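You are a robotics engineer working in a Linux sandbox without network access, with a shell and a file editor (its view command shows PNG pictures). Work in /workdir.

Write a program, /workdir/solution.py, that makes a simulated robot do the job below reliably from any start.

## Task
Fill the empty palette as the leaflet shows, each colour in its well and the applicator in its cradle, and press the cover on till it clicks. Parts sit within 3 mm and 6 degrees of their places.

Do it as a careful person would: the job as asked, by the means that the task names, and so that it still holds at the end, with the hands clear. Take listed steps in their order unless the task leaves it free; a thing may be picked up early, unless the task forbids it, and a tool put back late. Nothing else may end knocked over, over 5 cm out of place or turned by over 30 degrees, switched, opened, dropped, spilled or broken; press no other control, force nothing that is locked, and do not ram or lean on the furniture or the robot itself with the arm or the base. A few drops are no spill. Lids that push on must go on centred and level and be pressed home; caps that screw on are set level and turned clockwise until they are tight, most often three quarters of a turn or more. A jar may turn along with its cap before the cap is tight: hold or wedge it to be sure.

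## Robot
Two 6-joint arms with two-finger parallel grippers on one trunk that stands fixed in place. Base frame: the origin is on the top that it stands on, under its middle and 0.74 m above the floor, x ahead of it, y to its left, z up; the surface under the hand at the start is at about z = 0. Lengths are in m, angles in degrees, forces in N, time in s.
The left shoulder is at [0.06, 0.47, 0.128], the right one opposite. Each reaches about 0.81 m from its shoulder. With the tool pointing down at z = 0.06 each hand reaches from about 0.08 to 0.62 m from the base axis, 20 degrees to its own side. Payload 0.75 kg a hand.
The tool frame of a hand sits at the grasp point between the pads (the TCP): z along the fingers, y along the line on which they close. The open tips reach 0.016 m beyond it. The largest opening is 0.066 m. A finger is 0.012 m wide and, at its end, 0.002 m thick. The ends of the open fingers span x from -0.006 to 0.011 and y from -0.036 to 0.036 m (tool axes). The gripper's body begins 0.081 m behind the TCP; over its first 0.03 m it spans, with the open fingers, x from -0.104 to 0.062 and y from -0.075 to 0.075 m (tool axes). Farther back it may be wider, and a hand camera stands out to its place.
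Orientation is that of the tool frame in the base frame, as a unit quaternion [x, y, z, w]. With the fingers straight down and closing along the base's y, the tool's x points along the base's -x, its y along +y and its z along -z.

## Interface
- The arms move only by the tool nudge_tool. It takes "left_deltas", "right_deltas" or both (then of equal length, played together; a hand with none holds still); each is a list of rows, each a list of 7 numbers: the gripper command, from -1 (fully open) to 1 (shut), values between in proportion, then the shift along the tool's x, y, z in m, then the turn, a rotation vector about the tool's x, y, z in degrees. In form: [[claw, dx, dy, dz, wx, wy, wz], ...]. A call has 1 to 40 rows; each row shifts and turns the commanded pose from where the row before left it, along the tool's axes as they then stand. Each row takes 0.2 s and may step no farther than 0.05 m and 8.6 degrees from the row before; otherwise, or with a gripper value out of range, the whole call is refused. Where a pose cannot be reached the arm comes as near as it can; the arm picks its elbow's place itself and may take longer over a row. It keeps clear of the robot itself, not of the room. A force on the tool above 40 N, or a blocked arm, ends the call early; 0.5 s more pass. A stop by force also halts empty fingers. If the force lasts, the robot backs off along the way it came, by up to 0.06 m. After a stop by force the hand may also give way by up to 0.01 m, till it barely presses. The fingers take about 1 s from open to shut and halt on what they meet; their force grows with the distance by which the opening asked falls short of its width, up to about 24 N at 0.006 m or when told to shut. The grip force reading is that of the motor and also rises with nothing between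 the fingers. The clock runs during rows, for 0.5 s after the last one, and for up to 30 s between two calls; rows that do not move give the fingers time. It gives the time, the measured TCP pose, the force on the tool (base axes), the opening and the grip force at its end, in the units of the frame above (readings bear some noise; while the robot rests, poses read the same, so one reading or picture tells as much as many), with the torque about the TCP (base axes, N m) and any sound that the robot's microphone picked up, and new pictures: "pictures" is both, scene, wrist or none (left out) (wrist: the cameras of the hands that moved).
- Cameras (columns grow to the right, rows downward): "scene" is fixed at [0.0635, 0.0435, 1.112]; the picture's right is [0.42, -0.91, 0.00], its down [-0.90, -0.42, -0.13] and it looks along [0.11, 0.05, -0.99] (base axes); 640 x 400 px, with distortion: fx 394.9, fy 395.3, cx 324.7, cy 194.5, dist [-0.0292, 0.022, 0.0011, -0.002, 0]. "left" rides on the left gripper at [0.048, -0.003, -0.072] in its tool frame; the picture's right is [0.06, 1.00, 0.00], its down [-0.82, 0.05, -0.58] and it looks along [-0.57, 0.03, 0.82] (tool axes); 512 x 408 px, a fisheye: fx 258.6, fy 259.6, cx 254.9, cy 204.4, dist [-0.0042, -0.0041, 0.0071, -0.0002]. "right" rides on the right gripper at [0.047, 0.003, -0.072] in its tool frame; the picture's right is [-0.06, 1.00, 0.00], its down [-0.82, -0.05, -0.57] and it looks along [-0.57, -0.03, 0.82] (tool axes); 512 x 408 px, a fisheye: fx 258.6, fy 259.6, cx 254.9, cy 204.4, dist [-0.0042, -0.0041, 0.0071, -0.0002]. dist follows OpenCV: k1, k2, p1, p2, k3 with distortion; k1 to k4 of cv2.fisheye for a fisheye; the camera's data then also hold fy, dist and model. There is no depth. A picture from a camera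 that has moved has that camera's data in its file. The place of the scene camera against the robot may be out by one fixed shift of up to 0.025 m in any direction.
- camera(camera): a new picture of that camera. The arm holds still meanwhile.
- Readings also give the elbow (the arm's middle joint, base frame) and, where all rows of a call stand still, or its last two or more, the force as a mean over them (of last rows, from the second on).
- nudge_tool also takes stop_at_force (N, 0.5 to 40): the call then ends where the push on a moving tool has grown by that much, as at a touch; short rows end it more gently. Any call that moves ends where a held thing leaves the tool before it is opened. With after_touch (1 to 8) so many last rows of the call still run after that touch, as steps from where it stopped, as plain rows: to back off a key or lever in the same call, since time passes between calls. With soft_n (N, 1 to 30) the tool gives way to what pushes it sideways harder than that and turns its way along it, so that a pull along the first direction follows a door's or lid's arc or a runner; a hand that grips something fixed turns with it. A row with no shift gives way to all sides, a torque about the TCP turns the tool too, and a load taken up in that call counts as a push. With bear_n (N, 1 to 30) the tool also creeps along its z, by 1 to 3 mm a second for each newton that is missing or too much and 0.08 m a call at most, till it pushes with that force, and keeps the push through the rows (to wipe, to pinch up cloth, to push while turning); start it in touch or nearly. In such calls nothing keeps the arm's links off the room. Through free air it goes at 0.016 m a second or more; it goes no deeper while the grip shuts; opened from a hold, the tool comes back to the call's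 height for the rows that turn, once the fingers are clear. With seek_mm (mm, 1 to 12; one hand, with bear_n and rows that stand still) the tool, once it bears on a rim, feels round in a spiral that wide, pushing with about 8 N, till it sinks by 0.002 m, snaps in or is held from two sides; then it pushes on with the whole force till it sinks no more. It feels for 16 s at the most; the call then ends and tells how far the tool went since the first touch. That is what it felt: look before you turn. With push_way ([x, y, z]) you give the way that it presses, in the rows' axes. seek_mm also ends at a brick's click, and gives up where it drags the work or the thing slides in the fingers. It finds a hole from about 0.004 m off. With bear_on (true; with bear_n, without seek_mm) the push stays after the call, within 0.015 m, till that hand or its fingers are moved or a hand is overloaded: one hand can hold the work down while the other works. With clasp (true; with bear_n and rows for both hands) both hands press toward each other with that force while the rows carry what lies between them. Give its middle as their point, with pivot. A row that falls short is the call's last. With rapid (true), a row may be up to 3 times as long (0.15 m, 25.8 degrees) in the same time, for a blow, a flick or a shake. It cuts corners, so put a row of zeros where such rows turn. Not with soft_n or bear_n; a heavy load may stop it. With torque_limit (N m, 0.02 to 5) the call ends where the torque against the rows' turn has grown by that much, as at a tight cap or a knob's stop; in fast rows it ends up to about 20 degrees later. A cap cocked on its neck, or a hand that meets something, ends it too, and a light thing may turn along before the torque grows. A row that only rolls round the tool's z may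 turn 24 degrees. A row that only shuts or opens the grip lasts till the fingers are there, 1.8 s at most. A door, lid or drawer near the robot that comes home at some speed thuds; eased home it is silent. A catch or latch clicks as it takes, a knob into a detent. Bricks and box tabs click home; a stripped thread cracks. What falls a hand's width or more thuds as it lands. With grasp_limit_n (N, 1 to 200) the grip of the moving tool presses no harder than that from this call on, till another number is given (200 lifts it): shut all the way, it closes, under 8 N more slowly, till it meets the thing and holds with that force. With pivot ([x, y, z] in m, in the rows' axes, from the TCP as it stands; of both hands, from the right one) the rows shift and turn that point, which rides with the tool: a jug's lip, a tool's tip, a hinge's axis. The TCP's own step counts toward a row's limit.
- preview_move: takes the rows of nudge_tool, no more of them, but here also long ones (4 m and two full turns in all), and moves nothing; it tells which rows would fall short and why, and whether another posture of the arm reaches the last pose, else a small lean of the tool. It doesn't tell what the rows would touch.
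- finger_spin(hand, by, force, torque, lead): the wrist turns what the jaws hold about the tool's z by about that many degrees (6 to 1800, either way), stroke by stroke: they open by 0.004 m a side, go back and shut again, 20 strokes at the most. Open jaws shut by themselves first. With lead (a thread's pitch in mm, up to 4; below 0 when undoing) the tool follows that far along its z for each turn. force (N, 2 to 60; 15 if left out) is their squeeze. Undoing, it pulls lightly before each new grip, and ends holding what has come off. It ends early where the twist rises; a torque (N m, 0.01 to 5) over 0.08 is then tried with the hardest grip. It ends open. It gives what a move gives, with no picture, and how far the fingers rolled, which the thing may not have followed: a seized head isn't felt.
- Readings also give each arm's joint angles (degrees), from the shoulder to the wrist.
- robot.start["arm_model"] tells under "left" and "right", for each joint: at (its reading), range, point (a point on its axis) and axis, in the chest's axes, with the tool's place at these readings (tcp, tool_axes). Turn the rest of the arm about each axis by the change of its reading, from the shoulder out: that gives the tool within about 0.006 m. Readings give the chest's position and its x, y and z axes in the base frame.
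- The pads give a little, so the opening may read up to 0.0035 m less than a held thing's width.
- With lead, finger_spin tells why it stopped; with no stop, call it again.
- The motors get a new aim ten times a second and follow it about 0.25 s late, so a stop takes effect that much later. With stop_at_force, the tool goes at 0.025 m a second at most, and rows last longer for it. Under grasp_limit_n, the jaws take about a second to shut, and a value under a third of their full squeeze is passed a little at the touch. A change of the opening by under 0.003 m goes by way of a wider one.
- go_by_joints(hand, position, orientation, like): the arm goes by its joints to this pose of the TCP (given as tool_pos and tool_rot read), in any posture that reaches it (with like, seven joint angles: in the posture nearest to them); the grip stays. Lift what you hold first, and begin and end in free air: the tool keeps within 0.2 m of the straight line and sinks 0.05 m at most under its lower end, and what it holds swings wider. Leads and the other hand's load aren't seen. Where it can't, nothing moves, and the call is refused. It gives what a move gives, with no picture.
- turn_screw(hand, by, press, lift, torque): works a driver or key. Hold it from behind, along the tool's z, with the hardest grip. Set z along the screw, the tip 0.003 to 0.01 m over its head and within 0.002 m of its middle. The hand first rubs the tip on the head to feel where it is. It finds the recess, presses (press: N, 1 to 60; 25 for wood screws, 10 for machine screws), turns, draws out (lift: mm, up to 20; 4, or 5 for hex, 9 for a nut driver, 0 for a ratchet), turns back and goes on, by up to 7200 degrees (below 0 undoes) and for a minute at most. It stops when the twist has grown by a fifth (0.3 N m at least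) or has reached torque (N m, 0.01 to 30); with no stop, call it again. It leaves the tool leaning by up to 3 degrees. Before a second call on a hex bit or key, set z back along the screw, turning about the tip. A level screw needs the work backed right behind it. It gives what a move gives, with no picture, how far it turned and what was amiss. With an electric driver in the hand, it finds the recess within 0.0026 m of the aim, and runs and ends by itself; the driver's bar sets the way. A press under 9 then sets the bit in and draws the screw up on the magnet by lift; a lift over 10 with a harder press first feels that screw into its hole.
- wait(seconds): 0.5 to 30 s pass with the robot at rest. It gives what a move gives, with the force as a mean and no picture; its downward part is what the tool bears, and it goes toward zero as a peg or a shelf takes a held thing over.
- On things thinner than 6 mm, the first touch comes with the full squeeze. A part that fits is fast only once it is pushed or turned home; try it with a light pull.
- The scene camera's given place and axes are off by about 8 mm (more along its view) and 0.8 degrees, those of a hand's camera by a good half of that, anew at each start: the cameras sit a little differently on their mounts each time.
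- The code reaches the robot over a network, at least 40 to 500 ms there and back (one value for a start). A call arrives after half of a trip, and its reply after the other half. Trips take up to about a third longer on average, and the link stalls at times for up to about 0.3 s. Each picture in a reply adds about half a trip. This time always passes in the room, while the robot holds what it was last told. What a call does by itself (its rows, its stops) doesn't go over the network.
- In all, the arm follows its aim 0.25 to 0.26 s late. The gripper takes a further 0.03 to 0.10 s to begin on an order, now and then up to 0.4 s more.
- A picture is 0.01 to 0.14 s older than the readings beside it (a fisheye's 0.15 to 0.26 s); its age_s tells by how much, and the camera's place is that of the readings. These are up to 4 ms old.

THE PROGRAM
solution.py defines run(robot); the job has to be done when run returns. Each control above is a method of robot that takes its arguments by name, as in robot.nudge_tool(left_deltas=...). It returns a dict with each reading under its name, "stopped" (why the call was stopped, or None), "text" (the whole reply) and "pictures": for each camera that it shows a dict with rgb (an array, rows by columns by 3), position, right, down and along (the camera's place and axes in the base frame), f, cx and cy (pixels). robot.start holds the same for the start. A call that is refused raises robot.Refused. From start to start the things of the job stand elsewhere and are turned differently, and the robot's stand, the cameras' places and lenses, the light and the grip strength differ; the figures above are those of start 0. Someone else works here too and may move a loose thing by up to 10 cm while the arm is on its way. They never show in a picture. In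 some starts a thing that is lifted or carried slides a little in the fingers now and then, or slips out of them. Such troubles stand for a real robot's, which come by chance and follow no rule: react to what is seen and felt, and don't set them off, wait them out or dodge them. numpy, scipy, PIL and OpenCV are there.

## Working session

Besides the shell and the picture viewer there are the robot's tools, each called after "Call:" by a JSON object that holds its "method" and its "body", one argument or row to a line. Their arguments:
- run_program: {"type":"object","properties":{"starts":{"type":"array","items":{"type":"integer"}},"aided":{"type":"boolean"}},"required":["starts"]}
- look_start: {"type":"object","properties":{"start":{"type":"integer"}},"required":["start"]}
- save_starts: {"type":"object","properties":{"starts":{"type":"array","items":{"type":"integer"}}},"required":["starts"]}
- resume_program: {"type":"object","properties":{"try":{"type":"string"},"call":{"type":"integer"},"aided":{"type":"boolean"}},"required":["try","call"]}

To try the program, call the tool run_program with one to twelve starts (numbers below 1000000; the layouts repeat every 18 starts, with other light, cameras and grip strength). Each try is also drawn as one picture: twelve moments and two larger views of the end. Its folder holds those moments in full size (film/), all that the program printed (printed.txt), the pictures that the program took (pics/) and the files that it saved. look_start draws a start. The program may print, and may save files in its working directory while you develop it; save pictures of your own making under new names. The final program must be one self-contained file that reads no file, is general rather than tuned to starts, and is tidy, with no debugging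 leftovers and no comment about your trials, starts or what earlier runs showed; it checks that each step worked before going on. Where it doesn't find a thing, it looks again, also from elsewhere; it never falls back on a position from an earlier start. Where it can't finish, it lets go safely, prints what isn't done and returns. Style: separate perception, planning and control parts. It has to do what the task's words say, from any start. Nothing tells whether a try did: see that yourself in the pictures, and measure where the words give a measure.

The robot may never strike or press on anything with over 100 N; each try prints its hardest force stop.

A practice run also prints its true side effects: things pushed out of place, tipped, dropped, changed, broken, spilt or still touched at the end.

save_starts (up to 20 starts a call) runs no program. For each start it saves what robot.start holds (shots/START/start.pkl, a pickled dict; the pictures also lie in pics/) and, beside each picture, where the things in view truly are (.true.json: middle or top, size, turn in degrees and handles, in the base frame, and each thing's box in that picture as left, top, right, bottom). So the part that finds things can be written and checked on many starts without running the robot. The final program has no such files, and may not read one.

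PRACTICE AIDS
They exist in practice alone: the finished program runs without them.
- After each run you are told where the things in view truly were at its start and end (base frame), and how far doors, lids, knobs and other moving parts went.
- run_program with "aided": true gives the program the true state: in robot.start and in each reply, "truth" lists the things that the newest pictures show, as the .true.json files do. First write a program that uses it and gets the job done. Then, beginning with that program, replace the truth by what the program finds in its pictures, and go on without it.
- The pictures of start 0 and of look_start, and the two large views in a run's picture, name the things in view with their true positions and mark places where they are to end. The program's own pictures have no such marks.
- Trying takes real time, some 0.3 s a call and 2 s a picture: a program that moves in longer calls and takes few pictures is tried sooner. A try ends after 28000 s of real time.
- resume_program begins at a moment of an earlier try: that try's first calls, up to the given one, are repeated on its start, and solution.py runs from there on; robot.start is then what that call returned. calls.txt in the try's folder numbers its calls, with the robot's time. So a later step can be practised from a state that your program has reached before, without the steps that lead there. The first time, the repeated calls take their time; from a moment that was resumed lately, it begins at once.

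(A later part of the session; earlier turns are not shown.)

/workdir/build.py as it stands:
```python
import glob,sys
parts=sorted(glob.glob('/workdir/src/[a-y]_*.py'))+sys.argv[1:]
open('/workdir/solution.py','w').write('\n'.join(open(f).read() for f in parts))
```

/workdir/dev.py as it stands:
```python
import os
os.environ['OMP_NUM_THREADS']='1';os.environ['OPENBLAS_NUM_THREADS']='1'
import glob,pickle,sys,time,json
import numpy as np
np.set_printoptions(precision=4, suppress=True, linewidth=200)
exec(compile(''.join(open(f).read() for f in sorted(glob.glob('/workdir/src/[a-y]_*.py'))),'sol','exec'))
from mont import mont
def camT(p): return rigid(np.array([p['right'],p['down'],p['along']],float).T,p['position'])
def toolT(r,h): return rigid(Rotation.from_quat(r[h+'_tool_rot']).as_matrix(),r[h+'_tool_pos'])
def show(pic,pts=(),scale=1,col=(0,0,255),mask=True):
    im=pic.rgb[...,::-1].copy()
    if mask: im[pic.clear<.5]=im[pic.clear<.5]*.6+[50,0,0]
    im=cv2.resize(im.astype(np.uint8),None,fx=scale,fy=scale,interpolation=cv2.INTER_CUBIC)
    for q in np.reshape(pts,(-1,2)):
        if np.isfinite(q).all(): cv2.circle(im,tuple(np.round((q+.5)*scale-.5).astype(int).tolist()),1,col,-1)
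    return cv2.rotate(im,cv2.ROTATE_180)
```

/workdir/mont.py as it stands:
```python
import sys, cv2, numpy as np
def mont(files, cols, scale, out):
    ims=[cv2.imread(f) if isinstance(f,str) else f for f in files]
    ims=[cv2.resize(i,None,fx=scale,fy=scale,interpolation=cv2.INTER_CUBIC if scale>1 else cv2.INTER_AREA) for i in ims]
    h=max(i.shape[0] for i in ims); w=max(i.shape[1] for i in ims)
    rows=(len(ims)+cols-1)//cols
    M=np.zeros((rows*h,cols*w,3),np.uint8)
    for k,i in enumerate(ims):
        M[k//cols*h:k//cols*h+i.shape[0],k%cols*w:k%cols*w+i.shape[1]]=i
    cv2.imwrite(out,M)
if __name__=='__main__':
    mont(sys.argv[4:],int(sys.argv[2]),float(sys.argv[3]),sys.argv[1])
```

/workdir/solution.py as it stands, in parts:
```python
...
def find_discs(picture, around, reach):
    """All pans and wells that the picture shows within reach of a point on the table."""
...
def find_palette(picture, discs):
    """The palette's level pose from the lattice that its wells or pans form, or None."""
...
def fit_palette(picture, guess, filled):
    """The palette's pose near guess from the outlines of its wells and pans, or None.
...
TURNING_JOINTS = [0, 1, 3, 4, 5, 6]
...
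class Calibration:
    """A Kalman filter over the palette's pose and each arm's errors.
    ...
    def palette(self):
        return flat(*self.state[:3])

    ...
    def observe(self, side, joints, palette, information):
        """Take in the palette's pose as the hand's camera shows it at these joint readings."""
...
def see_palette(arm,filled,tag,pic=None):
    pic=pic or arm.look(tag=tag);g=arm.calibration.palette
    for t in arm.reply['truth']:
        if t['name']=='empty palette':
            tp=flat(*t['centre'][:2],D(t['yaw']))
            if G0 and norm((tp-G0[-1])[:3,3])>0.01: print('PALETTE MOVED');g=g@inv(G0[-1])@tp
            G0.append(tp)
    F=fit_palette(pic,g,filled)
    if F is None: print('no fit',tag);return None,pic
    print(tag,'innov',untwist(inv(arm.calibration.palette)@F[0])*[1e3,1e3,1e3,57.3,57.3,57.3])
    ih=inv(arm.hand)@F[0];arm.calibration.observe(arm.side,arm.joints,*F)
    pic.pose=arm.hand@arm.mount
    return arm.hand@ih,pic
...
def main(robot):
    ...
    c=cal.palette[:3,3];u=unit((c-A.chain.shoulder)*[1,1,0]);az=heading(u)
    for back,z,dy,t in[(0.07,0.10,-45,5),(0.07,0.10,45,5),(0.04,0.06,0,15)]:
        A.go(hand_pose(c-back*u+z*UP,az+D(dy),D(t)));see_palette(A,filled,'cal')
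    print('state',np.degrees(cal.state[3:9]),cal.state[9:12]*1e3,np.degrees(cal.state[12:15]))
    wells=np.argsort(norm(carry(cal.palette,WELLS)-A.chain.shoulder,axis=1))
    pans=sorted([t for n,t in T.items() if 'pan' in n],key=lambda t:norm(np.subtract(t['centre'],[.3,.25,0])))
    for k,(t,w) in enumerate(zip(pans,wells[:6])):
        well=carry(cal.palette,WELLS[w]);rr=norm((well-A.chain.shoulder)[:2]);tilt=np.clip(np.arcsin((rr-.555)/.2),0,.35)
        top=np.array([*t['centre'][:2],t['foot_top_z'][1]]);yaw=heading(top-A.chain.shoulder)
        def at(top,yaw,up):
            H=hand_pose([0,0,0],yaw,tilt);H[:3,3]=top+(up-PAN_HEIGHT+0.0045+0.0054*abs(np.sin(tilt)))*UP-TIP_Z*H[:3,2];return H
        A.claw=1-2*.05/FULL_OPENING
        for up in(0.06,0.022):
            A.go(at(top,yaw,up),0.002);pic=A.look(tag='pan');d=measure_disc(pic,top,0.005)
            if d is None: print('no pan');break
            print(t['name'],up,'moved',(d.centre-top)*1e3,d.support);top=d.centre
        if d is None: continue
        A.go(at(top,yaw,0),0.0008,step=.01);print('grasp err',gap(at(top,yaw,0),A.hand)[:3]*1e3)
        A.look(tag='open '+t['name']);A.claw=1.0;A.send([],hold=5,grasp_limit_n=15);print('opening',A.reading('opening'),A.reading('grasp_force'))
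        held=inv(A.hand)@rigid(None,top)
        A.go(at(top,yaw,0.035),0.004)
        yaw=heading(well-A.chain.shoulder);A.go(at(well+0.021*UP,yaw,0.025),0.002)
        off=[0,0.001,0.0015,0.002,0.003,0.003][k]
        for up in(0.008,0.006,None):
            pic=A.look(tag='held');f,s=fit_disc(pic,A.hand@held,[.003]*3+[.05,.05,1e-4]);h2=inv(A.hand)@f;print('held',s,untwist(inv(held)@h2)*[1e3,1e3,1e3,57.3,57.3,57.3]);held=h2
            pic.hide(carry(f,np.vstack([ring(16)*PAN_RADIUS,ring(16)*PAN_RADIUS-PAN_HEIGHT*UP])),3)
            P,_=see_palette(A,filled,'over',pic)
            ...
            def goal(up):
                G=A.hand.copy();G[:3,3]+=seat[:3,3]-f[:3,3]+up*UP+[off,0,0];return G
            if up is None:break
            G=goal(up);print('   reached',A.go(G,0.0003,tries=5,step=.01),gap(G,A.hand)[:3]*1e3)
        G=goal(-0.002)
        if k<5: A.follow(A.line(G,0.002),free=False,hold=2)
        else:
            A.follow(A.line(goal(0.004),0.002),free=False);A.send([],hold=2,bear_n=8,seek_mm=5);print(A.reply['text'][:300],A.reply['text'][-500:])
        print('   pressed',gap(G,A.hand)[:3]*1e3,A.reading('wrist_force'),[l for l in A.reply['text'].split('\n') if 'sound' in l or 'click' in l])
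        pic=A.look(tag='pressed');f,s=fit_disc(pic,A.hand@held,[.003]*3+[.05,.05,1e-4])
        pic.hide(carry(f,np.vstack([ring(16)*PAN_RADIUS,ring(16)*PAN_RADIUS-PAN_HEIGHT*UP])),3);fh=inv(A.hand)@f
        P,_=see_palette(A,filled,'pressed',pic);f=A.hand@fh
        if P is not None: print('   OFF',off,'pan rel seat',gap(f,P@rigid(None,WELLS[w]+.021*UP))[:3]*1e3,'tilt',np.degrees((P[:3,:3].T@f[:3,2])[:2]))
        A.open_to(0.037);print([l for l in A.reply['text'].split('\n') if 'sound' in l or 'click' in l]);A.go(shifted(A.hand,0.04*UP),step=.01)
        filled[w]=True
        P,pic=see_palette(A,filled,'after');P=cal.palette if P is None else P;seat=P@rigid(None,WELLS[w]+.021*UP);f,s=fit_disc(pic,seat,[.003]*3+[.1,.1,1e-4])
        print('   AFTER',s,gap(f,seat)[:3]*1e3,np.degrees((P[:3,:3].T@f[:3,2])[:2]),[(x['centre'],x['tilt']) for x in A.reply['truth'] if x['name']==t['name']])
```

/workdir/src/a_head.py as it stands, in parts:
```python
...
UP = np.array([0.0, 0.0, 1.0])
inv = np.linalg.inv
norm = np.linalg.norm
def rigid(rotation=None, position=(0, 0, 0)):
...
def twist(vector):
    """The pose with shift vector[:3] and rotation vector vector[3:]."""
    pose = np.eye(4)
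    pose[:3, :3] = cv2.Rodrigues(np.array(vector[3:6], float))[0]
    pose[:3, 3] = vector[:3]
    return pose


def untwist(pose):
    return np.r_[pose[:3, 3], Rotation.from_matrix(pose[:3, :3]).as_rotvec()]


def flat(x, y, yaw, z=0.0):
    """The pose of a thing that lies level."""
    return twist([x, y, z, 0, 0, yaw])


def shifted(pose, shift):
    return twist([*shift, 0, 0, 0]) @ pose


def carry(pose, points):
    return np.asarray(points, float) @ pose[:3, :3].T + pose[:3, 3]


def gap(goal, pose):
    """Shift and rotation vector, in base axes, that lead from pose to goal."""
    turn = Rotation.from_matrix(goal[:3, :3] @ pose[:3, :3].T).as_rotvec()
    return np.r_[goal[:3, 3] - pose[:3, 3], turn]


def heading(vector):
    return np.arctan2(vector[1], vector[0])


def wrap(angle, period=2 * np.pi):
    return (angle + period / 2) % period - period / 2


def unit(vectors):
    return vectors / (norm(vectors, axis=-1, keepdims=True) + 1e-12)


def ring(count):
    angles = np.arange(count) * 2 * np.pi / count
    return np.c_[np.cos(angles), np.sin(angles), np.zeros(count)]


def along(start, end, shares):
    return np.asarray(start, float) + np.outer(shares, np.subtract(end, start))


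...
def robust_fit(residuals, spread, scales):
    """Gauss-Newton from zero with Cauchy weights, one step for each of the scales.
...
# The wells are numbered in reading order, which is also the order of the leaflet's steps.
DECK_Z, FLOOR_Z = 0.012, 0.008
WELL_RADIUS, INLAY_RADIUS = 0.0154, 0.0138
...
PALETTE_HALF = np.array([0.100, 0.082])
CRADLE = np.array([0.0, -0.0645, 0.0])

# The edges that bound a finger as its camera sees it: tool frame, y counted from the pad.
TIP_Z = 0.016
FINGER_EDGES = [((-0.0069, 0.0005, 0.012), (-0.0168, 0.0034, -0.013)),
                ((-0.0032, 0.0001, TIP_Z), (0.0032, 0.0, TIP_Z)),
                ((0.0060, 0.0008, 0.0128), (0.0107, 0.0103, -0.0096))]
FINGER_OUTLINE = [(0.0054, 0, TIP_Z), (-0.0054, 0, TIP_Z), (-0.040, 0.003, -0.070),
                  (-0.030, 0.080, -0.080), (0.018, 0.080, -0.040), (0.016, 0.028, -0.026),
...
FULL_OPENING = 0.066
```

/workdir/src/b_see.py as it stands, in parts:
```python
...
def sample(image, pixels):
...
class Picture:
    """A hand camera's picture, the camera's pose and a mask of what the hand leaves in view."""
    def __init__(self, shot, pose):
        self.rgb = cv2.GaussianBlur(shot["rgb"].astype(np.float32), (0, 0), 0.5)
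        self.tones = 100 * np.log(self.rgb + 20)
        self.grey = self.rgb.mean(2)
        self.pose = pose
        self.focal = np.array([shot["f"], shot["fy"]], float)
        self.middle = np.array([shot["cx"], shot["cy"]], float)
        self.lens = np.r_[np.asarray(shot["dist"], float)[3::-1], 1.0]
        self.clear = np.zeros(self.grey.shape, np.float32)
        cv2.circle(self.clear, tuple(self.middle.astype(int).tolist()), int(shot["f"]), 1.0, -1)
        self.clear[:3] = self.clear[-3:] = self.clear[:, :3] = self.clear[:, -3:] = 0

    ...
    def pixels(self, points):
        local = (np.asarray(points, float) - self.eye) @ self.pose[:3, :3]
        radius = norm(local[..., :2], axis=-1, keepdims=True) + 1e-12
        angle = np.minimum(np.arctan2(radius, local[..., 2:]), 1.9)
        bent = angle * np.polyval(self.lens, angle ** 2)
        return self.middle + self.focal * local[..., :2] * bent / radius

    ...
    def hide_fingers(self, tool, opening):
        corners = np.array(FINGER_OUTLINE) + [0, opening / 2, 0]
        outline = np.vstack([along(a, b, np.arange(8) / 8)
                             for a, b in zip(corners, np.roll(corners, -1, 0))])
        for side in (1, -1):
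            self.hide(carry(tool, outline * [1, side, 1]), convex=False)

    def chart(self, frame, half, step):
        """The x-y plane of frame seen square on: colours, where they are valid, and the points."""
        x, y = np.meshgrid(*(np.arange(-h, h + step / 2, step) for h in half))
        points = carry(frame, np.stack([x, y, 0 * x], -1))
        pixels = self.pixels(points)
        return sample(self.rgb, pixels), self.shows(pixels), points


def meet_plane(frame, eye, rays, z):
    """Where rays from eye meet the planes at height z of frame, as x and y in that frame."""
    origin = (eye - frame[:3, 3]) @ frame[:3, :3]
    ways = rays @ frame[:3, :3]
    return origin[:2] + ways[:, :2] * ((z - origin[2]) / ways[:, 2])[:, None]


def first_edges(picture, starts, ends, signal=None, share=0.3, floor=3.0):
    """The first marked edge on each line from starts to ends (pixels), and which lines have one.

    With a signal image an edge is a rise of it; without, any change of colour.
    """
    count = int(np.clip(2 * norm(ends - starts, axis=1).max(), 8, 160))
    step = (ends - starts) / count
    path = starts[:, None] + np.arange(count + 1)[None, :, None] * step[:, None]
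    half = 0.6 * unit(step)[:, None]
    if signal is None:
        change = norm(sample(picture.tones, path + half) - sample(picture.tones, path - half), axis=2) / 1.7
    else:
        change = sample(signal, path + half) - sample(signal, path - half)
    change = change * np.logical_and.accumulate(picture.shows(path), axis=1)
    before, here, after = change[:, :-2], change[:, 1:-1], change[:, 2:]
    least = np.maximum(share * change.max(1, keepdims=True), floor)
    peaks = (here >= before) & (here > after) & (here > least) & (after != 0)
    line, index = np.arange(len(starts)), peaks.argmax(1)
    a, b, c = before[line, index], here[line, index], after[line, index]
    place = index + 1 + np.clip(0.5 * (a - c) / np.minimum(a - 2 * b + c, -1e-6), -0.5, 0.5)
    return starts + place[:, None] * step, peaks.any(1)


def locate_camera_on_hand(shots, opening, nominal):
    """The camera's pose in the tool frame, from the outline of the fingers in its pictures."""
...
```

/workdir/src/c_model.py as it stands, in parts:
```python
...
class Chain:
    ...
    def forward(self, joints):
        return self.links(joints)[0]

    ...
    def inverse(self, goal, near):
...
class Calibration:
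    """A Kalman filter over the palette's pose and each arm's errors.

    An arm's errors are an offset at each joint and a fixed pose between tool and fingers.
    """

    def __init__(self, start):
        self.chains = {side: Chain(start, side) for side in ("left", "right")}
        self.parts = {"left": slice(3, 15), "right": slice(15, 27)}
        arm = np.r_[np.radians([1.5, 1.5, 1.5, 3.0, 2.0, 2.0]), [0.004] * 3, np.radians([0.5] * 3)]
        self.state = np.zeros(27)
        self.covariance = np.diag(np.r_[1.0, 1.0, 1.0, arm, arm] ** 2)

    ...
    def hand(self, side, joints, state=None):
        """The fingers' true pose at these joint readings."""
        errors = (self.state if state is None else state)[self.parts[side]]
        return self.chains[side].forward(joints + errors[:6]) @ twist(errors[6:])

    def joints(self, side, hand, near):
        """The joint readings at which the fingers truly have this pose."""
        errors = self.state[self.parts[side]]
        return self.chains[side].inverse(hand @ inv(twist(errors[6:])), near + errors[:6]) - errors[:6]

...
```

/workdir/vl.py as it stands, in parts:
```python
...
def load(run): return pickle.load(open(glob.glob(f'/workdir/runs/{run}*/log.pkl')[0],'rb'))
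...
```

View /workdir/v/a.png

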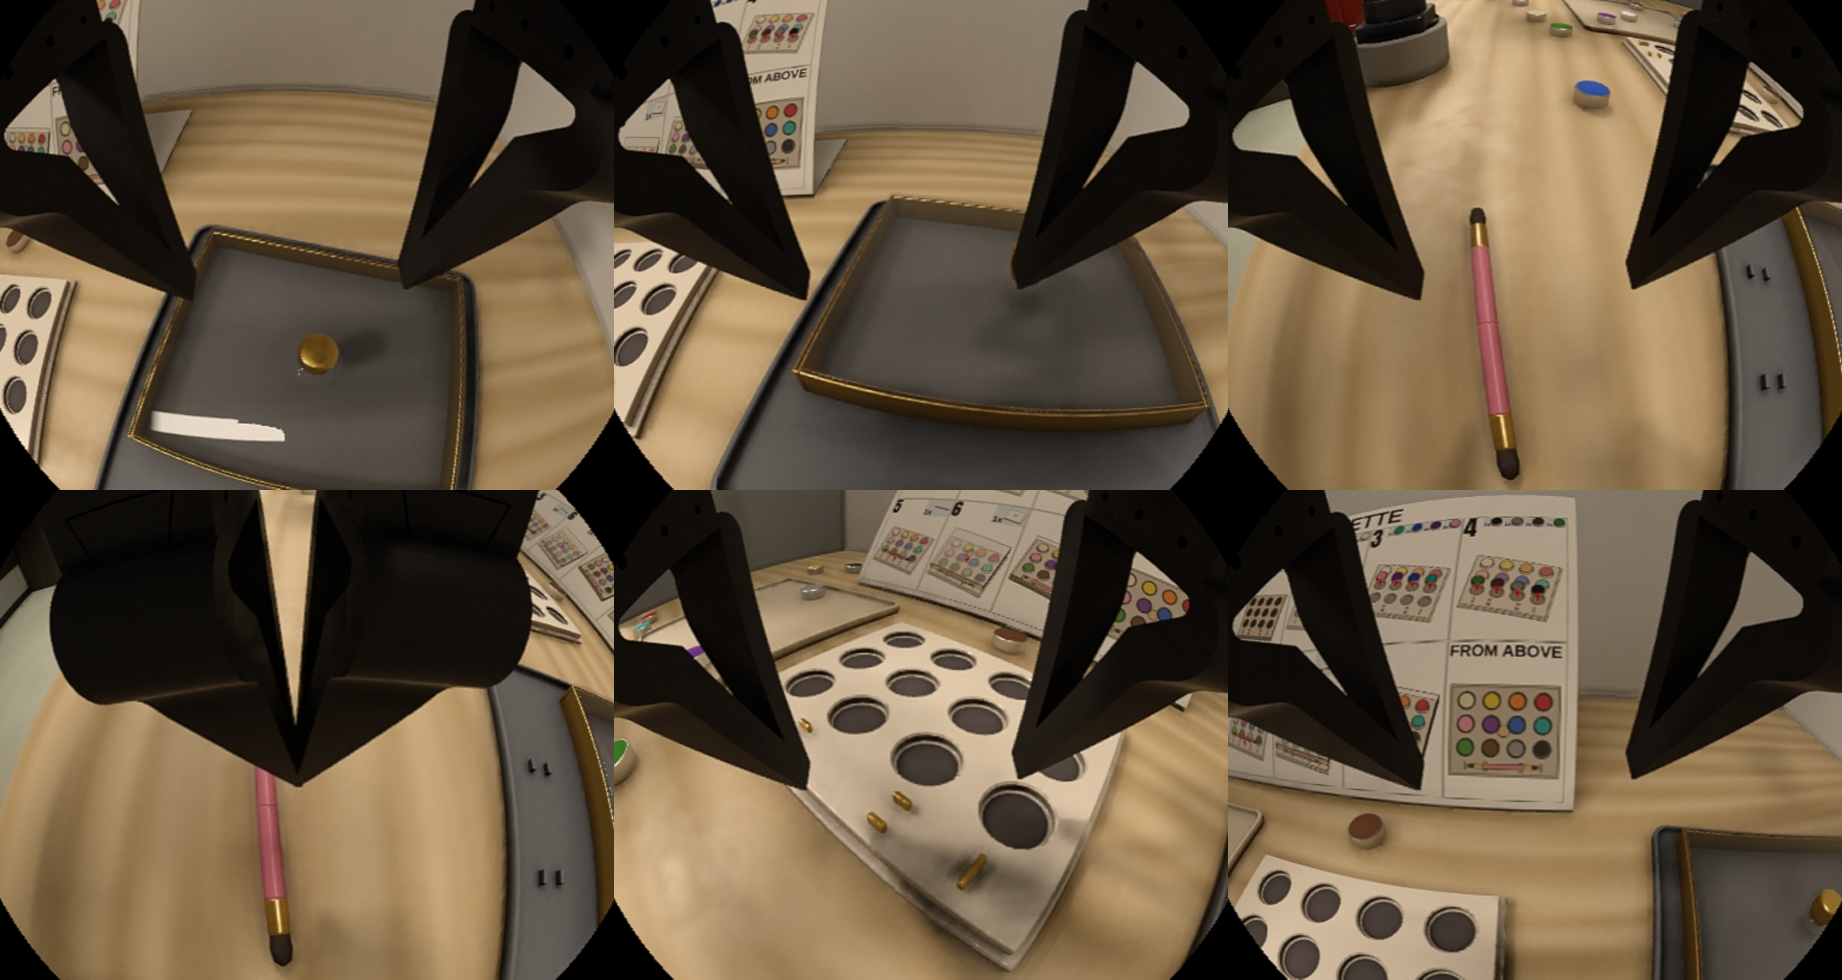

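```bash
cd /workdir; python - <<'E'
import re
s=open('src/a_head.py').read()
s=s.replace("POWDER_RADIUS = 0.015, 0.013, 0.0137","POWDER_RADIUS = 0.015, 0.013, 0.0139")
s=s.replace("DECK_Z, FLOOR_Z = 0.012, 0.008","DECK_Z, FLOOR_Z = 0.011, 0.007")
s=s.replace("""CRADLE = np.array([0.0, -0.0645, 0.0])
""","""CRADLE = np.array([0.0, -0.0645, 0.0])

APPLICATOR_RADIUS, HANDLE_LENGTH, APPLICATOR_LENGTH = 0.0045, 0.084, 0.130

# The cover's frame: origin in the middle of its lower edge, x along its length.
COVER_WALL, COVER_HEIGHT = 0.003, 0.022
KNOB_RADIUS, KNOB_TOP = 0.010, 0.040
""")
open('src/a_head.py','w').write(s)
s=open('src/b_see.py').read()
s=s.replace("        self.tones = 100 * np.log(self.rgb + 20)\n","")
s=s.replace("sample(picture.tones,","sample(picture.rgb,")
open('src/b_see.py','w').write(s)
s=open('src/c_model.py').read()
s=s.replace("""    An arm's errors are an offset at each joint and a fixed pose between tool and fingers.""","""    An arm's errors are an offset at each joint, a pose between tool and fingers, and a shift of
    its foot.""")
s=s.replace("""slice(3, 15), "right": slice(15, 27)}
        arm = np.r_[np.radians([1.5, 1.5, 1.5, 3.0, 2.0, 2.0]), [0.004] * 3, np.radians([0.5] * 3)]
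        self.state = np.zeros(27)
""","""slice(3, 18), "right": slice(18, 33)}
        arm = np.r_[np.radians([1.0, 1.2, 1.2, 3.0, 2.5, 2.5]), [0.0015] * 3, np.radians([0.5] * 3),
                    0.003, 0.003, 0.001]
        self.state = np.zeros(33)
        for part in self.parts.values():
            self.state[part.start + 6] = TIP_X
""")
s=s.replace("""        return self.chains[side].forward(joints + errors[:6]) @ twist(errors[6:])""","""        return shifted(self.chains[side].forward(joints + errors[:6]) @ twist(errors[6:12]), errors[12:])""")
s=s.replace("""        return self.chains[side].inverse(hand @ inv(twist(errors[6:])), near + errors[:6]) - errors[:6]""","""        tool = shifted(hand, -errors[12:]) @ inv(twist(errors[6:12]))
        return self.chains[side].inverse(tool, near + errors[:6]) - errors[:6]""")
open('src/c_model.py','w').write(s)
s=open('src/a_head.py').read()
s=s.replace("""# The edges that bound a finger as its camera sees it: tool frame, y counted from the pad.
TIP_Z = 0.016""","""# A hand's frame is the tool frame, moved along x to the middle of the fingertips.
TIP_X, TIP_Z, TIP_HALF_WIDTH = 0.004, 0.016, 0.0054
# The edges that bound a finger as its camera sees it: hand's frame, y counted from the pad.""")
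open('src/a_head.py','w').write(s)
E
cat > src/b_see2.py <<'E'

# ----------------------------------------------------------------------------------------------
# Perception: applicator and cover
# ----------------------------------------------------------------------------------------------

def warmth(image):
    """How far colours lean from blue to red, whatever their brightness."""
    return np.log((image[..., 0] + 12) / (image[..., 2] + 12))


def pinkness(image):
    return np.log((image[..., 0] + 12) * (image[..., 2] + 12) / (image[..., 1] + 12) ** 2)


def pink_bars(picture, frame, half, step):
    """Long pink patches in the x-y plane of frame: middle, direction, length and whether wholly seen."""
    image, valid, points = picture.chart(frame, half, step)
    if not valid.any():
        return []
    pink = cv2.GaussianBlur(pinkness(image), (0, 0), 0.7)
    pink -= np.median(pink[valid])
    patches = cv2.morphologyEx(((pink > 0.25) & valid).astype(np.uint8), cv2.MORPH_CLOSE, np.ones((3, 3)))
    count, labels, stats, _ = cv2.connectedComponentsWithStats(patches)
    bars = []
    for label in range(1, count):
        if not 1.2e-4 < stats[label, cv2.CC_STAT_AREA] * step ** 2 < 1.5e-3:
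            continue
        patch = labels == label
        patch &= pink > 0.5 * np.percentile(pink[patch], 70)
        body = points[patch]
        way, across, _ = np.linalg.svd(body - body.mean(0), full_matrices=False)[2]
        reach = np.percentile((body - body.mean(0)) @ way, [1, 99])
        width = 3.46 * np.std(body @ across)
        if 0.004 < width < 0.014 and np.ptp(reach) > 2 * width:
            whole = valid[cv2.dilate(patch.astype(np.uint8), np.ones((5, 5))) > 0].all()
            bars.append((body.mean(0) + reach.mean() * way, way, np.ptp(reach) / 0.98 + step / 2, whole))
    return bars


def find_applicator(picture, around, reach):
    """The applicator's level pose at the height of around, within reach of it, or None."""
    step = 0.0005 + reach / 400
    for middle, way, length, whole in pink_bars(picture, rigid(None, around), (reach, reach), step):
        if whole and abs(length / HANDLE_LENGTH - 1) < 0.16:
            return flat(*middle[:2], heading(way), around[2])
    return None


def fit_cover(picture, guess, spread, reaches=(0.03, 0.008, 0.004)):
    """The cover's pose near guess from the inner outline of its gold frame, or None."""
    half = PALETTE_HALF - COVER_WALL
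    shares = np.linspace(0.08, 0.92, 40)
    corners = np.array([[1, 1, 0], [-1, 1, 0], [-1, -1, 0], [1, -1, 0]]) * [*half, 0]
    outline = np.vstack([along(a, b, shares) for a, b in zip(corners, np.roll(corners, -1, 0))])
    normals = np.repeat([[0, 1, 0], [-1, 0, 0], [0, -1, 0], [1, 0, 0]], len(shares), 0)
    offsets = np.sum(outline * normals, 1)
    gold = 100 * warmth(cv2.GaussianBlur(picture.rgb, (0, 0), 0.8))
    pose = guess
    for reach in reaches:
        inside = normals @ carry(inv(pose), picture.eye) < offsets
        heights = np.where(inside, 0.0, COVER_HEIGHT)
        starts, ends = (picture.pixels(carry(pose, outline + heights[:, None] * UP + way * reach * normals))
                        for way in (-1, 1))
        found, valid = first_edges(picture, starts, ends, gold, share=0.4, floor=4.0)
        if valid.sum() < 25:
            return None
        rays = picture.rays(found[valid])

        def misfit(x):
            met = meet_plane(pose @ twist(x), picture.eye, rays, heights[valid])
            return np.sum(met * normals[valid, :2], 1) - offsets[valid]

        x, error, _ = robust_fit(misfit, spread, np.geomspace(reach / 2, max(reach / 10, 0.0006), 5))
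        pose = pose @ twist(x)
    return pose, error, found[valid]
E
mv src/b_see2.py src/b_t.py
cat > t3.py <<'E'
from dev import *
L=pickle.load(open('runs/003_start0/log.pkl','rb'));ims=[]
r=L[1]['r'];h='right';nom=inv(toolT(r,h))@camT(r['pictures'][h])
X=locate_camera_on_hand([L[i]['r']['pictures'][h] for i in (1,42,44,47)],0.0663,nom)
for i in (44,45,47):
    r=L[i]['r'];T=toolT(r,h);pic=Picture(r['pictures'][h],T@X);pic.hide_fingers(T,r[h+'_opening'])
    if i<47:
        P,e,f=fit_cover(pic,flat(.364,-.325,np.radians(-104),.004),[.03,.03,.02,.1,.1,.2]);print(untwist(P),np.percentile(np.abs(e),[50,80,95]),len(e))
        pts=[pic.pixels(carry(P,along(a,b,np.linspace(0,1,30)))) for z in (0,COVER_HEIGHT) for a,b in [((.1,.082,z),(-.1,.082,z)),((.1,-.082,z),(-.1,-.082,z)),((.1,.082,z),(.1,-.082,z)),((-.1,.082,z),(-.1,-.082,z))]]
        ims.append(show(pic,np.vstack(pts+[f,pic.pixels(carry(P,ring(20)*KNOB_RADIUS+KNOB_TOP*UP))]),1.6,mask=False))
    else: print(pink_bars(pic,flat(.1,-.28,0,.0045),(.12,.12),.0007))
mont(ims,2,1,'v/a.png')
E
python t3.py
```

```text
[ 0.3604 -0.3241  0.0029  0.0289  0.0633 -1.8356] [0.0001 0.0002 0.0004] 126
[ 0.358  -0.3102 -0.0007  0.0637  0.0291 -1.8069] [0.0004 0.0007 0.0008] 139
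[(array([ 0.0853, -0.2663,  0.0045]), array([ 0.1037, -0.9946,  0.    ]), np.float64(0.0793451966271415), np.True_)]
```

View /workdir/v/a.png

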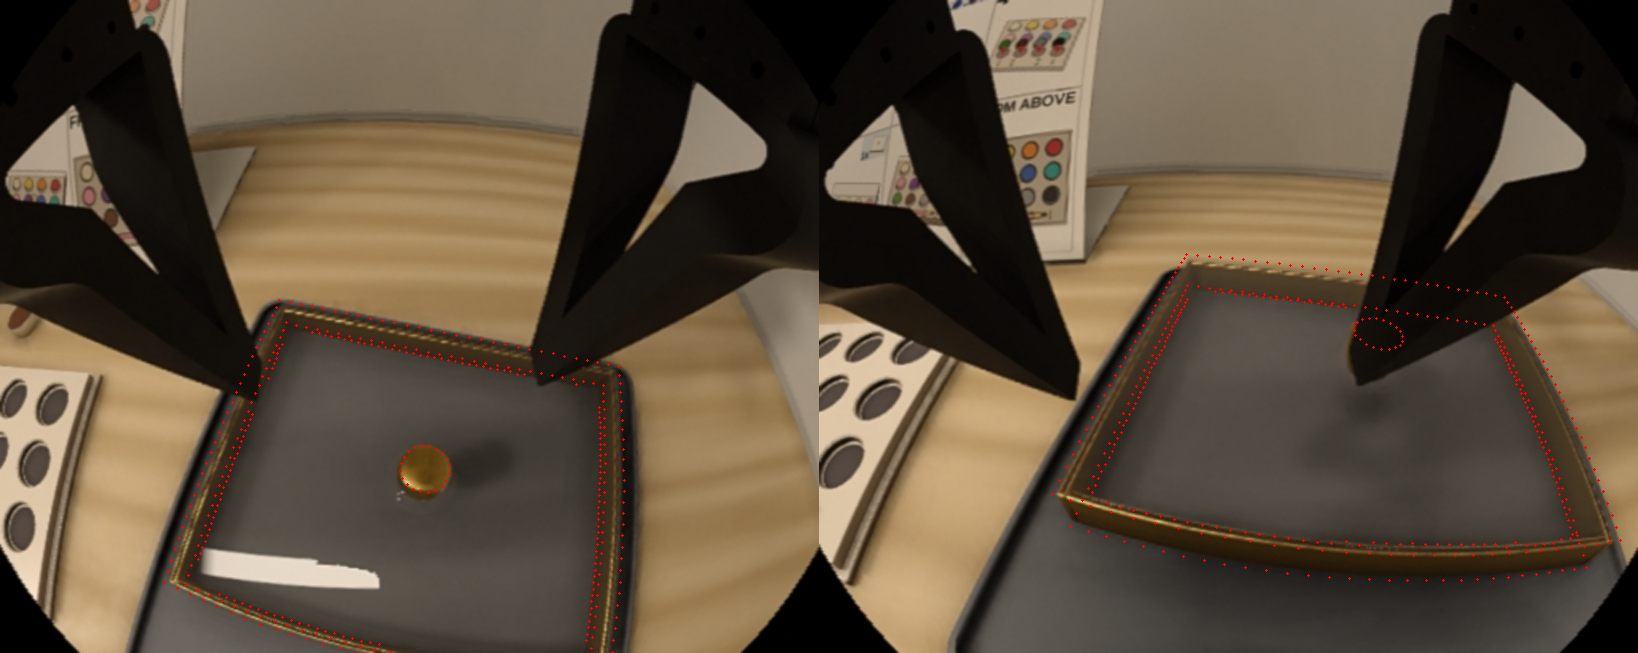

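```bash
cd /workdir; sed -i 's/COVER_WALL, COVER_HEIGHT = 0.003, 0.022/COVER_WALL, COVER_HEIGHT = 0.003, 0.019/' src/a_head.py
cat > src/e_control.py <<'E'

# ----------------------------------------------------------------------------------------------
# Control
# ----------------------------------------------------------------------------------------------

class Arm:
    """Moves one hand by true poses, making up for the play that friction gives each joint.

    A joint rests at its command plus sag, less play in the direction in which it last moved.
    Both are learnt from the readings as the arm works.
    """
    PLAY = np.radians([0.3, 0.7, 0.55, 0.15, 0.15, 0.4])
    LEVERS = np.array([0.5, 0.5, 0.35, 0.15, 0.15, 0.08])

    def __init__(self, robot, side, calibration):
        self.robot, self.side, self.calibration = robot, side, calibration
        self.chain = calibration.chains[side]
        self.take(robot.start)
        self.command = self.joints.copy()
        self.sag, self.play, self.way = np.zeros(6), self.PLAY.copy(), np.zeros(6)
        self.claw = -1.0
        shot = robot.start["pictures"][side]
        camera = rigid(np.transpose([shot["right"], shot["down"], shot["along"]]), shot["position"])
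        self.mount = inv(self.hand) @ camera

    def take(self, reply):
        self.reply = reply
        tool = rigid(Rotation.from_quat(self.reading("tool_rot")).as_matrix(), self.reading("tool_pos"))
        read = np.radians(self.reading("joint angles"))[TURNING_JOINTS]
        self.joints = read + 0.25 * (self.chain.inverse(tool, read) - read)

    def reading(self, name):
        return self.reply[f"{self.side}_{name}"]

    @property
    def hand(self):
        return self.calibration.hand(self.side, self.joints)

    def joints_for(self, hand, near=None):
        return self.calibration.joints(self.side, hand, self.joints if near is None else near)

    def send(self, commands, hold=0, **options):
        """Command these joint angles one after the other; tells whether the move ran to its end."""
        rows, aim = [], self.chain.forward(self.command)
        for command in commands:
            goal = self.chain.forward(command)
            step = untwist(inv(aim) @ goal)
            count = int(max(norm(step[:3]) / 0.048, norm(step[3:]) / np.radians(8.4))) + 1
            for left in range(count, 0, -1):
                step = untwist(inv(aim) @ goal) / left
                rows.append([self.claw, *step[:3].tolist(), *np.degrees(step[3:]).tolist()])
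                aim = aim @ twist(step)
        rows += [[self.claw, 0, 0, 0, 0, 0, 0]] * hold
        for first in range(0, len(rows), 40):
            extra = options if first + 40 >= len(rows) else {}
            self.take(self.robot.nudge_tool(**{f"{self.side}_deltas": rows[first:first + 40]}, **extra))
            if self.reply["stopped"]:
                self.resume()
                return False
        if len(commands):
            self.command = np.array(commands[-1])
        return True

    def resume(self):
        """After a stop the robot's aim is the pose that it reads."""
        self.command, self.way = self.joints.copy(), np.zeros(6)
        self.sag = np.radians([0, 0.5, 0, 0, 0.3, 0])

    def follow(self, path, free=True, **options):
        """Lead the joints through a list of wanted readings; free tells that nothing will be touched."""
        start, previous, way = self.joints, self.joints, self.way
        command, commands, driven = self.command, [], np.zeros(6, bool)
        for joints in path:
            moving = np.abs(joints - previous) * self.LEVERS > 0.0004
            way = np.where(moving, np.sign(joints - previous), way)
            command = np.where(moving, joints - self.sag + way * self.play, command)
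            previous, driven = np.where(moving, joints, previous), driven | moving
            commands.append(command)
        if not self.send(commands, **options):
            return False
        if free:
            self.learn(way, driven, np.abs(self.joints - start).max() < np.radians(4))
        self.way = way
        return True

    def learn(self, way, driven, short):
        surprise = driven * (self.joints - self.command - self.sag + way * self.play)
        turned_back = short & (way == -self.way) & (self.PLAY > np.radians(0.2))
        play = np.clip(self.play - 0.25 * turned_back * way * surprise, 0.6 * self.PLAY, 2 * self.PLAY)
        self.sag += np.array([1, 1, 0.9, 0.7, 0.7, 1]) * (surprise + way * (play - self.play))
        self.play = play

    def path(self, *goals, step=0.04):
        """Joint readings that lead the hand through the goals, evenly in height, slowing at the end."""
        path, origin, start = [], self.joints, self.hand
        for goal in goals:
            end = self.joints_for(goal, origin)
            size = max(norm(gap(goal, start)[:3]) / step, np.abs(end - origin).max() / np.radians(7.5))
            count = int(size) + 1
            shares = np.arange(1, count) / count
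            for share in np.r_[shares, 1 - 0.3 / count] if goal is goals[-1] else shares:
                joints = origin + share * (end - origin)
                pose = self.calibration.hand(self.side, joints)
                pose[2, 3] = start[2, 3] + share * (goal[2, 3] - start[2, 3])
                path.append(self.joints_for(pose, joints))
            path.append(end)
            origin, start = end, goal
        return path

    def go(self, goal, within=0.01, tries=3, step=0.04):
        """Bring the hand to goal through free air; tells whether it got there."""
        for _ in range(tries):
            if not self.follow(self.path(goal, step=step)):
                return False
            error = gap(goal, self.hand)
            if norm(error[:3]) < within and norm(error[3:]) < 0.008 + 5 * within:
                return True
        return False

    def set_opening(self, width):
        self.claw = float(np.clip(1 - 2 * width / FULL_OPENING, -1, 1))

    def shoot(self, *goals):
        """Pass through the goals, if any, and take a picture at rest."""
        if not self.follow(self.path(*goals), hold=2 if goals else 1, pictures="wrist"):
            self.send([], hold=2, pictures="wrist")
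        return self.reply["pictures"][self.side]

    def look(self, *goals):
        picture = Picture(self.shoot(*goals), self.hand @ self.mount)
        picture.hide_fingers(self.hand, self.reading("opening"))
        return picture
E
cat > x_log.py <<'E'

import pickle
np.set_printoptions(precision=2, suppress=True, linewidth=200)
LOG=[];TAG=['']
def note(**k): LOG.append(k)
def dump(): pickle.dump(LOG,open('log.pkl','wb'))
_send=Arm.send
def send(self,commands,hold=0,**o):
    d=_send(self,commands,hold,**o)
    note(kind='send',side=self.side,cmd=self.command.copy(),q=self.joints.copy(),sag=self.sag.copy(),play=self.play.copy(),opts=o,hand=self.hand,reply={k:v for k,v in self.reply.items() if k!='pictures'})
    if self.reply['stopped']: print('STOP',self.reply['stopped'])
    return d
Arm.send=send
_shoot=Arm.shoot
def shoot(self,*goals):
    import sys
    shot=_shoot(self,*goals);f=sys._getframe(1);names=[]
    while f and len(names)<2:
        if f.f_code.co_name not in('look','<lambda>','<listcomp>'): names.append(f.f_code.co_name)
        f=f.f_back
    note(kind='look',tag=TAG[0] or '<'.join(names),t=self.reply['t'],side=self.side,shot=dict(shot),hand=self.hand,mount=self.mount,q=self.joints.copy(),opening=self.reading('opening'),truth=self.reply.get('truth'),state=self.calibration.state.copy())
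    return shot
Arm.shoot=shoot
E
cat > x2.py <<'E'
D=np.radians;G0=[];MM=np.array([1e3,1e3,1e3,57.3,57.3,57.3])
def hand_pose(tip, yaw, tilt=0.0):
    rotation = Rotation.from_euler("yz", [-tilt, yaw]).as_matrix() @ np.diag([-1.0, 1, -1])
    return rigid(rotation, tip - TIP_Z * rotation[:, 2])
def look(A,tag,*g):
    TAG[0]=tag;return A.look(*g)
def sounds(A): return [l for l in A.reply['text'].split('\n') if not any(k in l for k in('tool_','force:','torque:','opening:','angles:','elbow:','chest ','t: ','allow a turn'))]
def see_palette(arm,pic,tag=''):
    g=arm.calibration.palette
    for t in arm.reply['truth']:
        if t['name']=='empty palette':
            tp=flat(*t['centre'][:2],D(t['yaw']))
            if G0 and norm((tp-G0[-1])[:3,3])>0.01: print('PALETTE MOVED');g=g@inv(G0[-1])@tp
            G0.append(tp)
    F=fit_palette(pic,g,np.zeros(12,bool))
    if F is None: print('no fit',tag);return g
    ih=inv(arm.hand)@F[0];arm.calibration.observe(arm.side,arm.joints,*F)
    pic.pose=arm.hand@arm.mount
    return arm.hand@ih
def run(robot):
  try: main(robot)
  finally: dump()
def tr(A,n): return [(t['centre'],t['yaw'],t['tilt'],t['foot_top_z']) for t in A.reply['truth'] if n in t['name'] and 'tray' not in t['name']]
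def main(robot):
    note(kind='start',start=robot.start)
    T={t['name']:t for t in robot.start['truth']}
    cal=Calibration(robot.start);L=Arm(robot,'left',cal);A=Arm(robot,'right',cal)
    L.go(hand_pose(np.array([0.3,0.42,0.22]),0,0),0.03)
    for p,yaw,t in [((0.06,0.10,0.007),-90,0),((0.06,0.10,0.007),0,0),((0.06,0.10,0.007),-180,0),((0.06,0.10,0.007),-135,0),((0.091,0.337,0.007),-77,0),((0.091,0.337,0.007),0,0),((0.091,0.337,0.007),-77,-15),((0.091,0.337,0.007),60,0)]:
        H=hand_pose(np.array(p),D(yaw),D(t));a=L.chain.forward(L.command);m=shifted(H,.15*UP)
        rows=[[-0.4,*(untwist(inv(u)@v)*[1,1,1,57.296,57.296,57.296]).tolist()] for u,v in((a,m),(m,H))]
        r=robot.preview_move(left_deltas=rows);print(p,yaw,t,r['text'][:250].replace('\n',' | '))
    shots=[];TAG[0]='survey'
    for p in [(0.2,-0.22,0.235,50,-10),(0.33,-0.3,0.235,0,-10),(0.36,-0.08,0.235,0,0)]:
        shots.append(A.shoot(hand_pose(np.array(p[:3]),D(p[3]),D(p[4]))))
    A.mount=locate_camera_on_hand(shots,A.reading('opening'),A.mount)
    pic=Picture(shots[-1],A.hand@A.mount);pic.hide_fingers(A.hand,.066);P=find_palette(pic,find_discs(pic,pic.eye+.1*pic.pose[:3,2],.3));cal.observe(A.side,A.joints,*fit_palette(pic,P,np.zeros(12,bool)))
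    c=cal.palette[:3,3];u=unit((c-A.chain.shoulder)*[1,1,0]);az=heading(u)
    for back,z,dy,t in[(0.03,0.10,-60,0),(0.03,0.08,50,5)]:
        see_palette(A,look(A,'cal',hand_pose(c-back*u+z*UP,az+D(dy),D(t))))
    t=T['double-ended applicator'];ap=flat(*t['centre'][:2],D(t['yaw']),t['foot_top_z'][0]+.0045)
    def near(y,ref): return ref+wrap(y-ref,np.pi)
    A.set_opening(.06)
    for up in (.07,.03):
        yaw=near(heading(ap[:3,0]),heading(ap[:3,3]-A.chain.shoulder))
        pic=look(A,'app',hand_pose(ap[:3,3]+up*UP,yaw));b=pink_bars(pic,ap,(.12,.12),.0005);print(b);a2=find_applicator(pic,ap[:3,3],.12);ap=ap if a2 is None else a2
    A.set_opening(.024);yaw=near(heading(ap[:3,0]),yaw);G=hand_pose(ap[:3,3]-.003*UP,yaw);A.go(shifted(G,.012*UP),.002);A.go(G,.0015,2,.01);print('grasp',gap(G,A.hand)*MM,A.reading('wrist_force'))
    A.claw=1.;A.send([],hold=4,grasp_limit_n=15);print(A.reading('opening'),A.reading('grasp_force'))
    held=inv(A.hand)@ap;held[1,3]=0
    yaw=near(heading(cal.palette[:3,0]),az);cr=carry(cal.palette,CRADLE+(DECK_Z+.0015)*UP)
    P=see_palette(A,look(A,'apheld',shifted(A.hand,.035*UP),hand_pose(cr+.025*UP,yaw)));print(tr(A,'applicator'))
    def goal(up):
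        G=hand_pose(cr,near(heading(P[:3,0]),az));G[:3,3]=carry(P,CRADLE+(DECK_Z+.0045+up)*UP)-G[:3,:3]@held[:3,3];return G
    A.go(goal(.009),.001,4,.01);print('hover',gap(goal(.009),A.hand)*MM)
    P=see_palette(A,look(A,'aplow'));print('hover',gap(goal(.009),A.hand)*MM)
    A.follow(A.path(goal(-.001),step=.004),free=False);print('down',gap(goal(0),A.hand)*MM,A.reading('wrist_force'),sounds(A));look(A,'apdown');print(tr(A,'applicator'))
    A.set_opening(.015);A.send([],hold=2);print(sounds(A));A.follow(A.path(shifted(A.hand,.02*UP),step=.01));A.claw=-1.
    pic=look(A,'apafter',shifted(A.hand,.05*UP));P=see_palette(A,pic);print(tr(A,'applicator'),tr(A,'empty'));a2=find_applicator(pic,carry(P,CRADLE+.0155*UP),.1);print(None if a2 is None else untwist(inv(P)@a2)*MM)
    t=T['clear palette cover'];C=flat(*t['centre'][:2],D(t['yaw']),.004);yaw=heading(C[:3,3]-A.chain.shoulder)
    turn=wrap(heading(cal.palette[:3,0])-heading(C[:3,0]),np.pi);yaw=(yaw+az-turn)/2
    for up in(.13,.07):
        pic=look(A,'cover',hand_pose(C[:3,3]+up*UP,yaw));C,e,_=fit_cover(pic,C,[.03,.03,.01,.03,.03,.2]);print('cover',untwist(C)*MM,np.percentile(np.abs(e),[50,90])*1e3,len(e))
    A.set_opening(.04);G=hand_pose(carry(C,[0,0,.024]),yaw);A.go(G,.0015,3,.015);print('grasp',gap(G,A.hand)*MM)
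    A.claw=1.;A.send([],hold=5,grasp_limit_n=200);print(A.reading('opening'),A.reading('grasp_force'));held=inv(A.hand)@C
    pic=look(A,'cheld',shifted(A.hand,.012*UP));F=fit_cover(pic,A.hand@held,[.003]*3+[.03]*3,(.008,.004));print(tr(A,'cover'))
    if F: h2=inv(A.hand)@F[0];print('inhand',untwist(inv(held)@h2)*MM,len(F[1]),np.percentile(np.abs(F[1]),[50,90])*1e3);held=h2
    def goal(up):
        S=P@flat(0,0,0,.007+up)
        if np.dot(S[:3,0],(A.hand@held@flat(0,0,turn if first else 0))[:3,0])<0:S=S@flat(0,0,np.pi)
        return S@inv(held)
    first=True;pic=look(A,'cover high',shifted(A.hand,.035*UP),goal(.035));first=False;P=see_palette(A,pic,'through');print(tr(A,'cover'),gap(goal(.035),A.hand)*MM)
    A.go(goal(.016),.001,4,.01);P=see_palette(A,look(A,'cover low'),'through');print('low',gap(goal(.016),A.hand)*MM,tr(A,'cover'),tr(A,'empty'))
    for up in(.005,0,-.004,-.008,-.012,-.016,-.02,-.025,-.03):
        ok=A.follow(A.path(goal(up),step=.004),free=False,hold=2) if up>0 else A.send([A.command+A.joints_for(goal(up))-A.joints_for(goal(prev))],hold=2);prev=up
        print(up,gap(goal(0),A.hand)*MM,A.reply.get('right_mean force'),sounds(A))
        if not ok or 'click' in A.reply['text']:break
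    look(A,'pressed');print(tr(A,'cover'),tr(A,'empty'))
    A.go(A.hand,.01);A.set_opening(.04);A.send([],hold=2);A.claw=-1.
    look(A,'end',shifted(A.hand,.05*UP));look(A,'end',shifted(A.hand,.06*UP));print(tr(A,'cover'),tr(A,'empty'))
E
python build.py x_log.py x2.py; python -c "import ast;ast.parse(open('solution.py').read())"
```

```text
(no output)
```

Call:
{"method": "run_program", "body": {
  "starts": [8],
  "aided": true
}}

```text
start 8: the program crashed; ended at 13 s after 12 calls; force stops 0; side effects: none; picture: runs/008_start8/film.png
truly, at the start (base frame, m): empty palette middle [0.311, -0.058, 0.009], turned 19.0 degrees; cream eyeshadow pan middle [0.368, 0.393, 0.007], turned 8.0 degrees; yellow eyeshadow pan middle [0.589, 0.157, 0.007], turned -91.0 degrees; orange eyeshadow pan middle [0.29, 0.225, 0.011], turned 33.0 degrees; red eyeshadow pan middle [0.444, 0.15, 0.011], turned 164.0 degrees; pink eyeshadow pan middle [0.484, -0.089, 0.007], turned 140.0 degrees; purple eyeshadow pan middle [0.263, 0.104, 0.011], turned -75.0 degrees; blue eyeshadow pan middle [0.266, 0.297, 0.011], turned 156.0 degrees; teal eyeshadow pan middle [0.563, 0.279, 0.007], turned 93.0 degrees; green eyeshadow pan middle [0.282, 0.378, 0.007], turned 74.0 degrees; brown eyeshadow pan middle [0.226, 0.401, 0.007], turned 76.0 degrees; grey eyeshadow pan middle [0.142, 0.046, 0.007], turned -179.0 degrees; black eyeshadow pan middle [0.116, 0.101, 0.007], turned -141.0 degrees; double-ended applicator middle [0.145, -0.233, 0.005], turned 159.0 degrees; clear palette cover middle [0.377, -0.324, 0.024], turned -91.0 degrees; palette cover tray middle [0.349, -0.324, 0.005], turned -91.0 degrees
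truly, at the end (base frame, m): empty palette middle [0.311, -0.058, 0.009], turned 19.0 degrees; cream eyeshadow pan middle [0.368, 0.393, 0.007], turned 8.0 degrees; yellow eyeshadow pan middle [0.589, 0.157, 0.007], turned -91.0 degrees; orange eyeshadow pan middle [0.29, 0.225, 0.011], turned 33.0 degrees; red eyeshadow pan middle [0.444, 0.15, 0.011], turned 164.0 degrees; pink eyeshadow pan middle [0.484, -0.089, 0.007], turned 140.0 degrees; purple eyeshadow pan middle [0.263, 0.104, 0.011], turned -75.0 degrees; blue eyeshadow pan middle [0.266, 0.297, 0.011], turned 156.0 degrees; teal eyeshadow pan middle [0.563, 0.279, 0.007], turned 93.0 degrees; green eyeshadow pan middle [0.282, 0.378, 0.007], turned 74.0 degrees; brown eyeshadow pan middle [0.226, 0.401, 0.007], turned 76.0 degrees; grey eyeshadow pan middle [0.142, 0.046, 0.007], turned -179.0 degrees; black eyeshadow pan middle [0.116, 0.101, 0.007], turned -141.0 degrees; double-ended applicator middle [0.145, -0.233, 0.005], turned 159.0 degrees; clear palette cover middle [0.377, -0.324, 0.024], turned -91.0 degrees; gold eyeshadow pan middle [0.376, 0.283, 0.011], turned 90.0 degrees
(0.06, 0.1, 0.007) -90 0 every row is in reach
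(0.06, 0.1, 0.007) 0 0 every row is in reach
(0.06, 0.1, 0.007) -180 0 every row is in reach
(0.06, 0.1, 0.007) -135 0 left hand would fall short: row 2 (row 2: the arm would meet the robot's body; short by 0.043 m and 0.0 degrees; no clear posture reaches the last pose from here; it does with the tool turned by [-11.0, -11.0, 0.0] degrees about the base axes)
(0.091, 0.337, 0.007) -77 0 every row is in reach
(0.091, 0.337, 0.007) 0 0 left hand would fall short: row 2 (row 2: the arm would meet the robot's body; short by 0.072 m and 0.0 degrees; no clear posture reaches the last pose from here)
(0.091, 0.337, 0.007) -77 -15 every row is in reach
(0.091, 0.337, 0.007) 60 0 left hand would fall short: row 2 (row 2: the arm would meet the robot's body; short by 0.069 m and 0.0 degrees; no clear posture reaches the last pose from here; it does with the tool turned by [29.0, 8.0, 0.0] degrees about the base axes)
Traceback (most recent call last):
  File "solution.py", line 814, in run
    try: main(robot)
         ~~~~^^^^^^^
  File "solution.py", line 830, in main
    pic=Picture(shots[-1],A.hand@A.mount);pic.hide_fingers(A.hand,.066);P=find_palette(pic,find_discs(pic,pic.eye+.1*pic.pose[:3,2],.3));cal.observe(A.side,A.joints,*fit_palette(pic,P,np.zeros(12,bool)))
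                                                                                                                                                                      ~~~~~~~~~~~^^^^^^^^^^^^^^^^^^^^^^^^^
  File "solution.py", line 424, in fit_palette
    outlines = [disc_outline(picture, pose @ rigid(None, top), POWDER_RADIUS, span,
                                      ~~~~~^~~~~~~~~~~~~~~~~~
ValueError: matmul: Input operand 0 does not have enough dimensions (has 0, gufunc core with signature (n?,k),(k,m?)->(n?,m?) requires 1)
```

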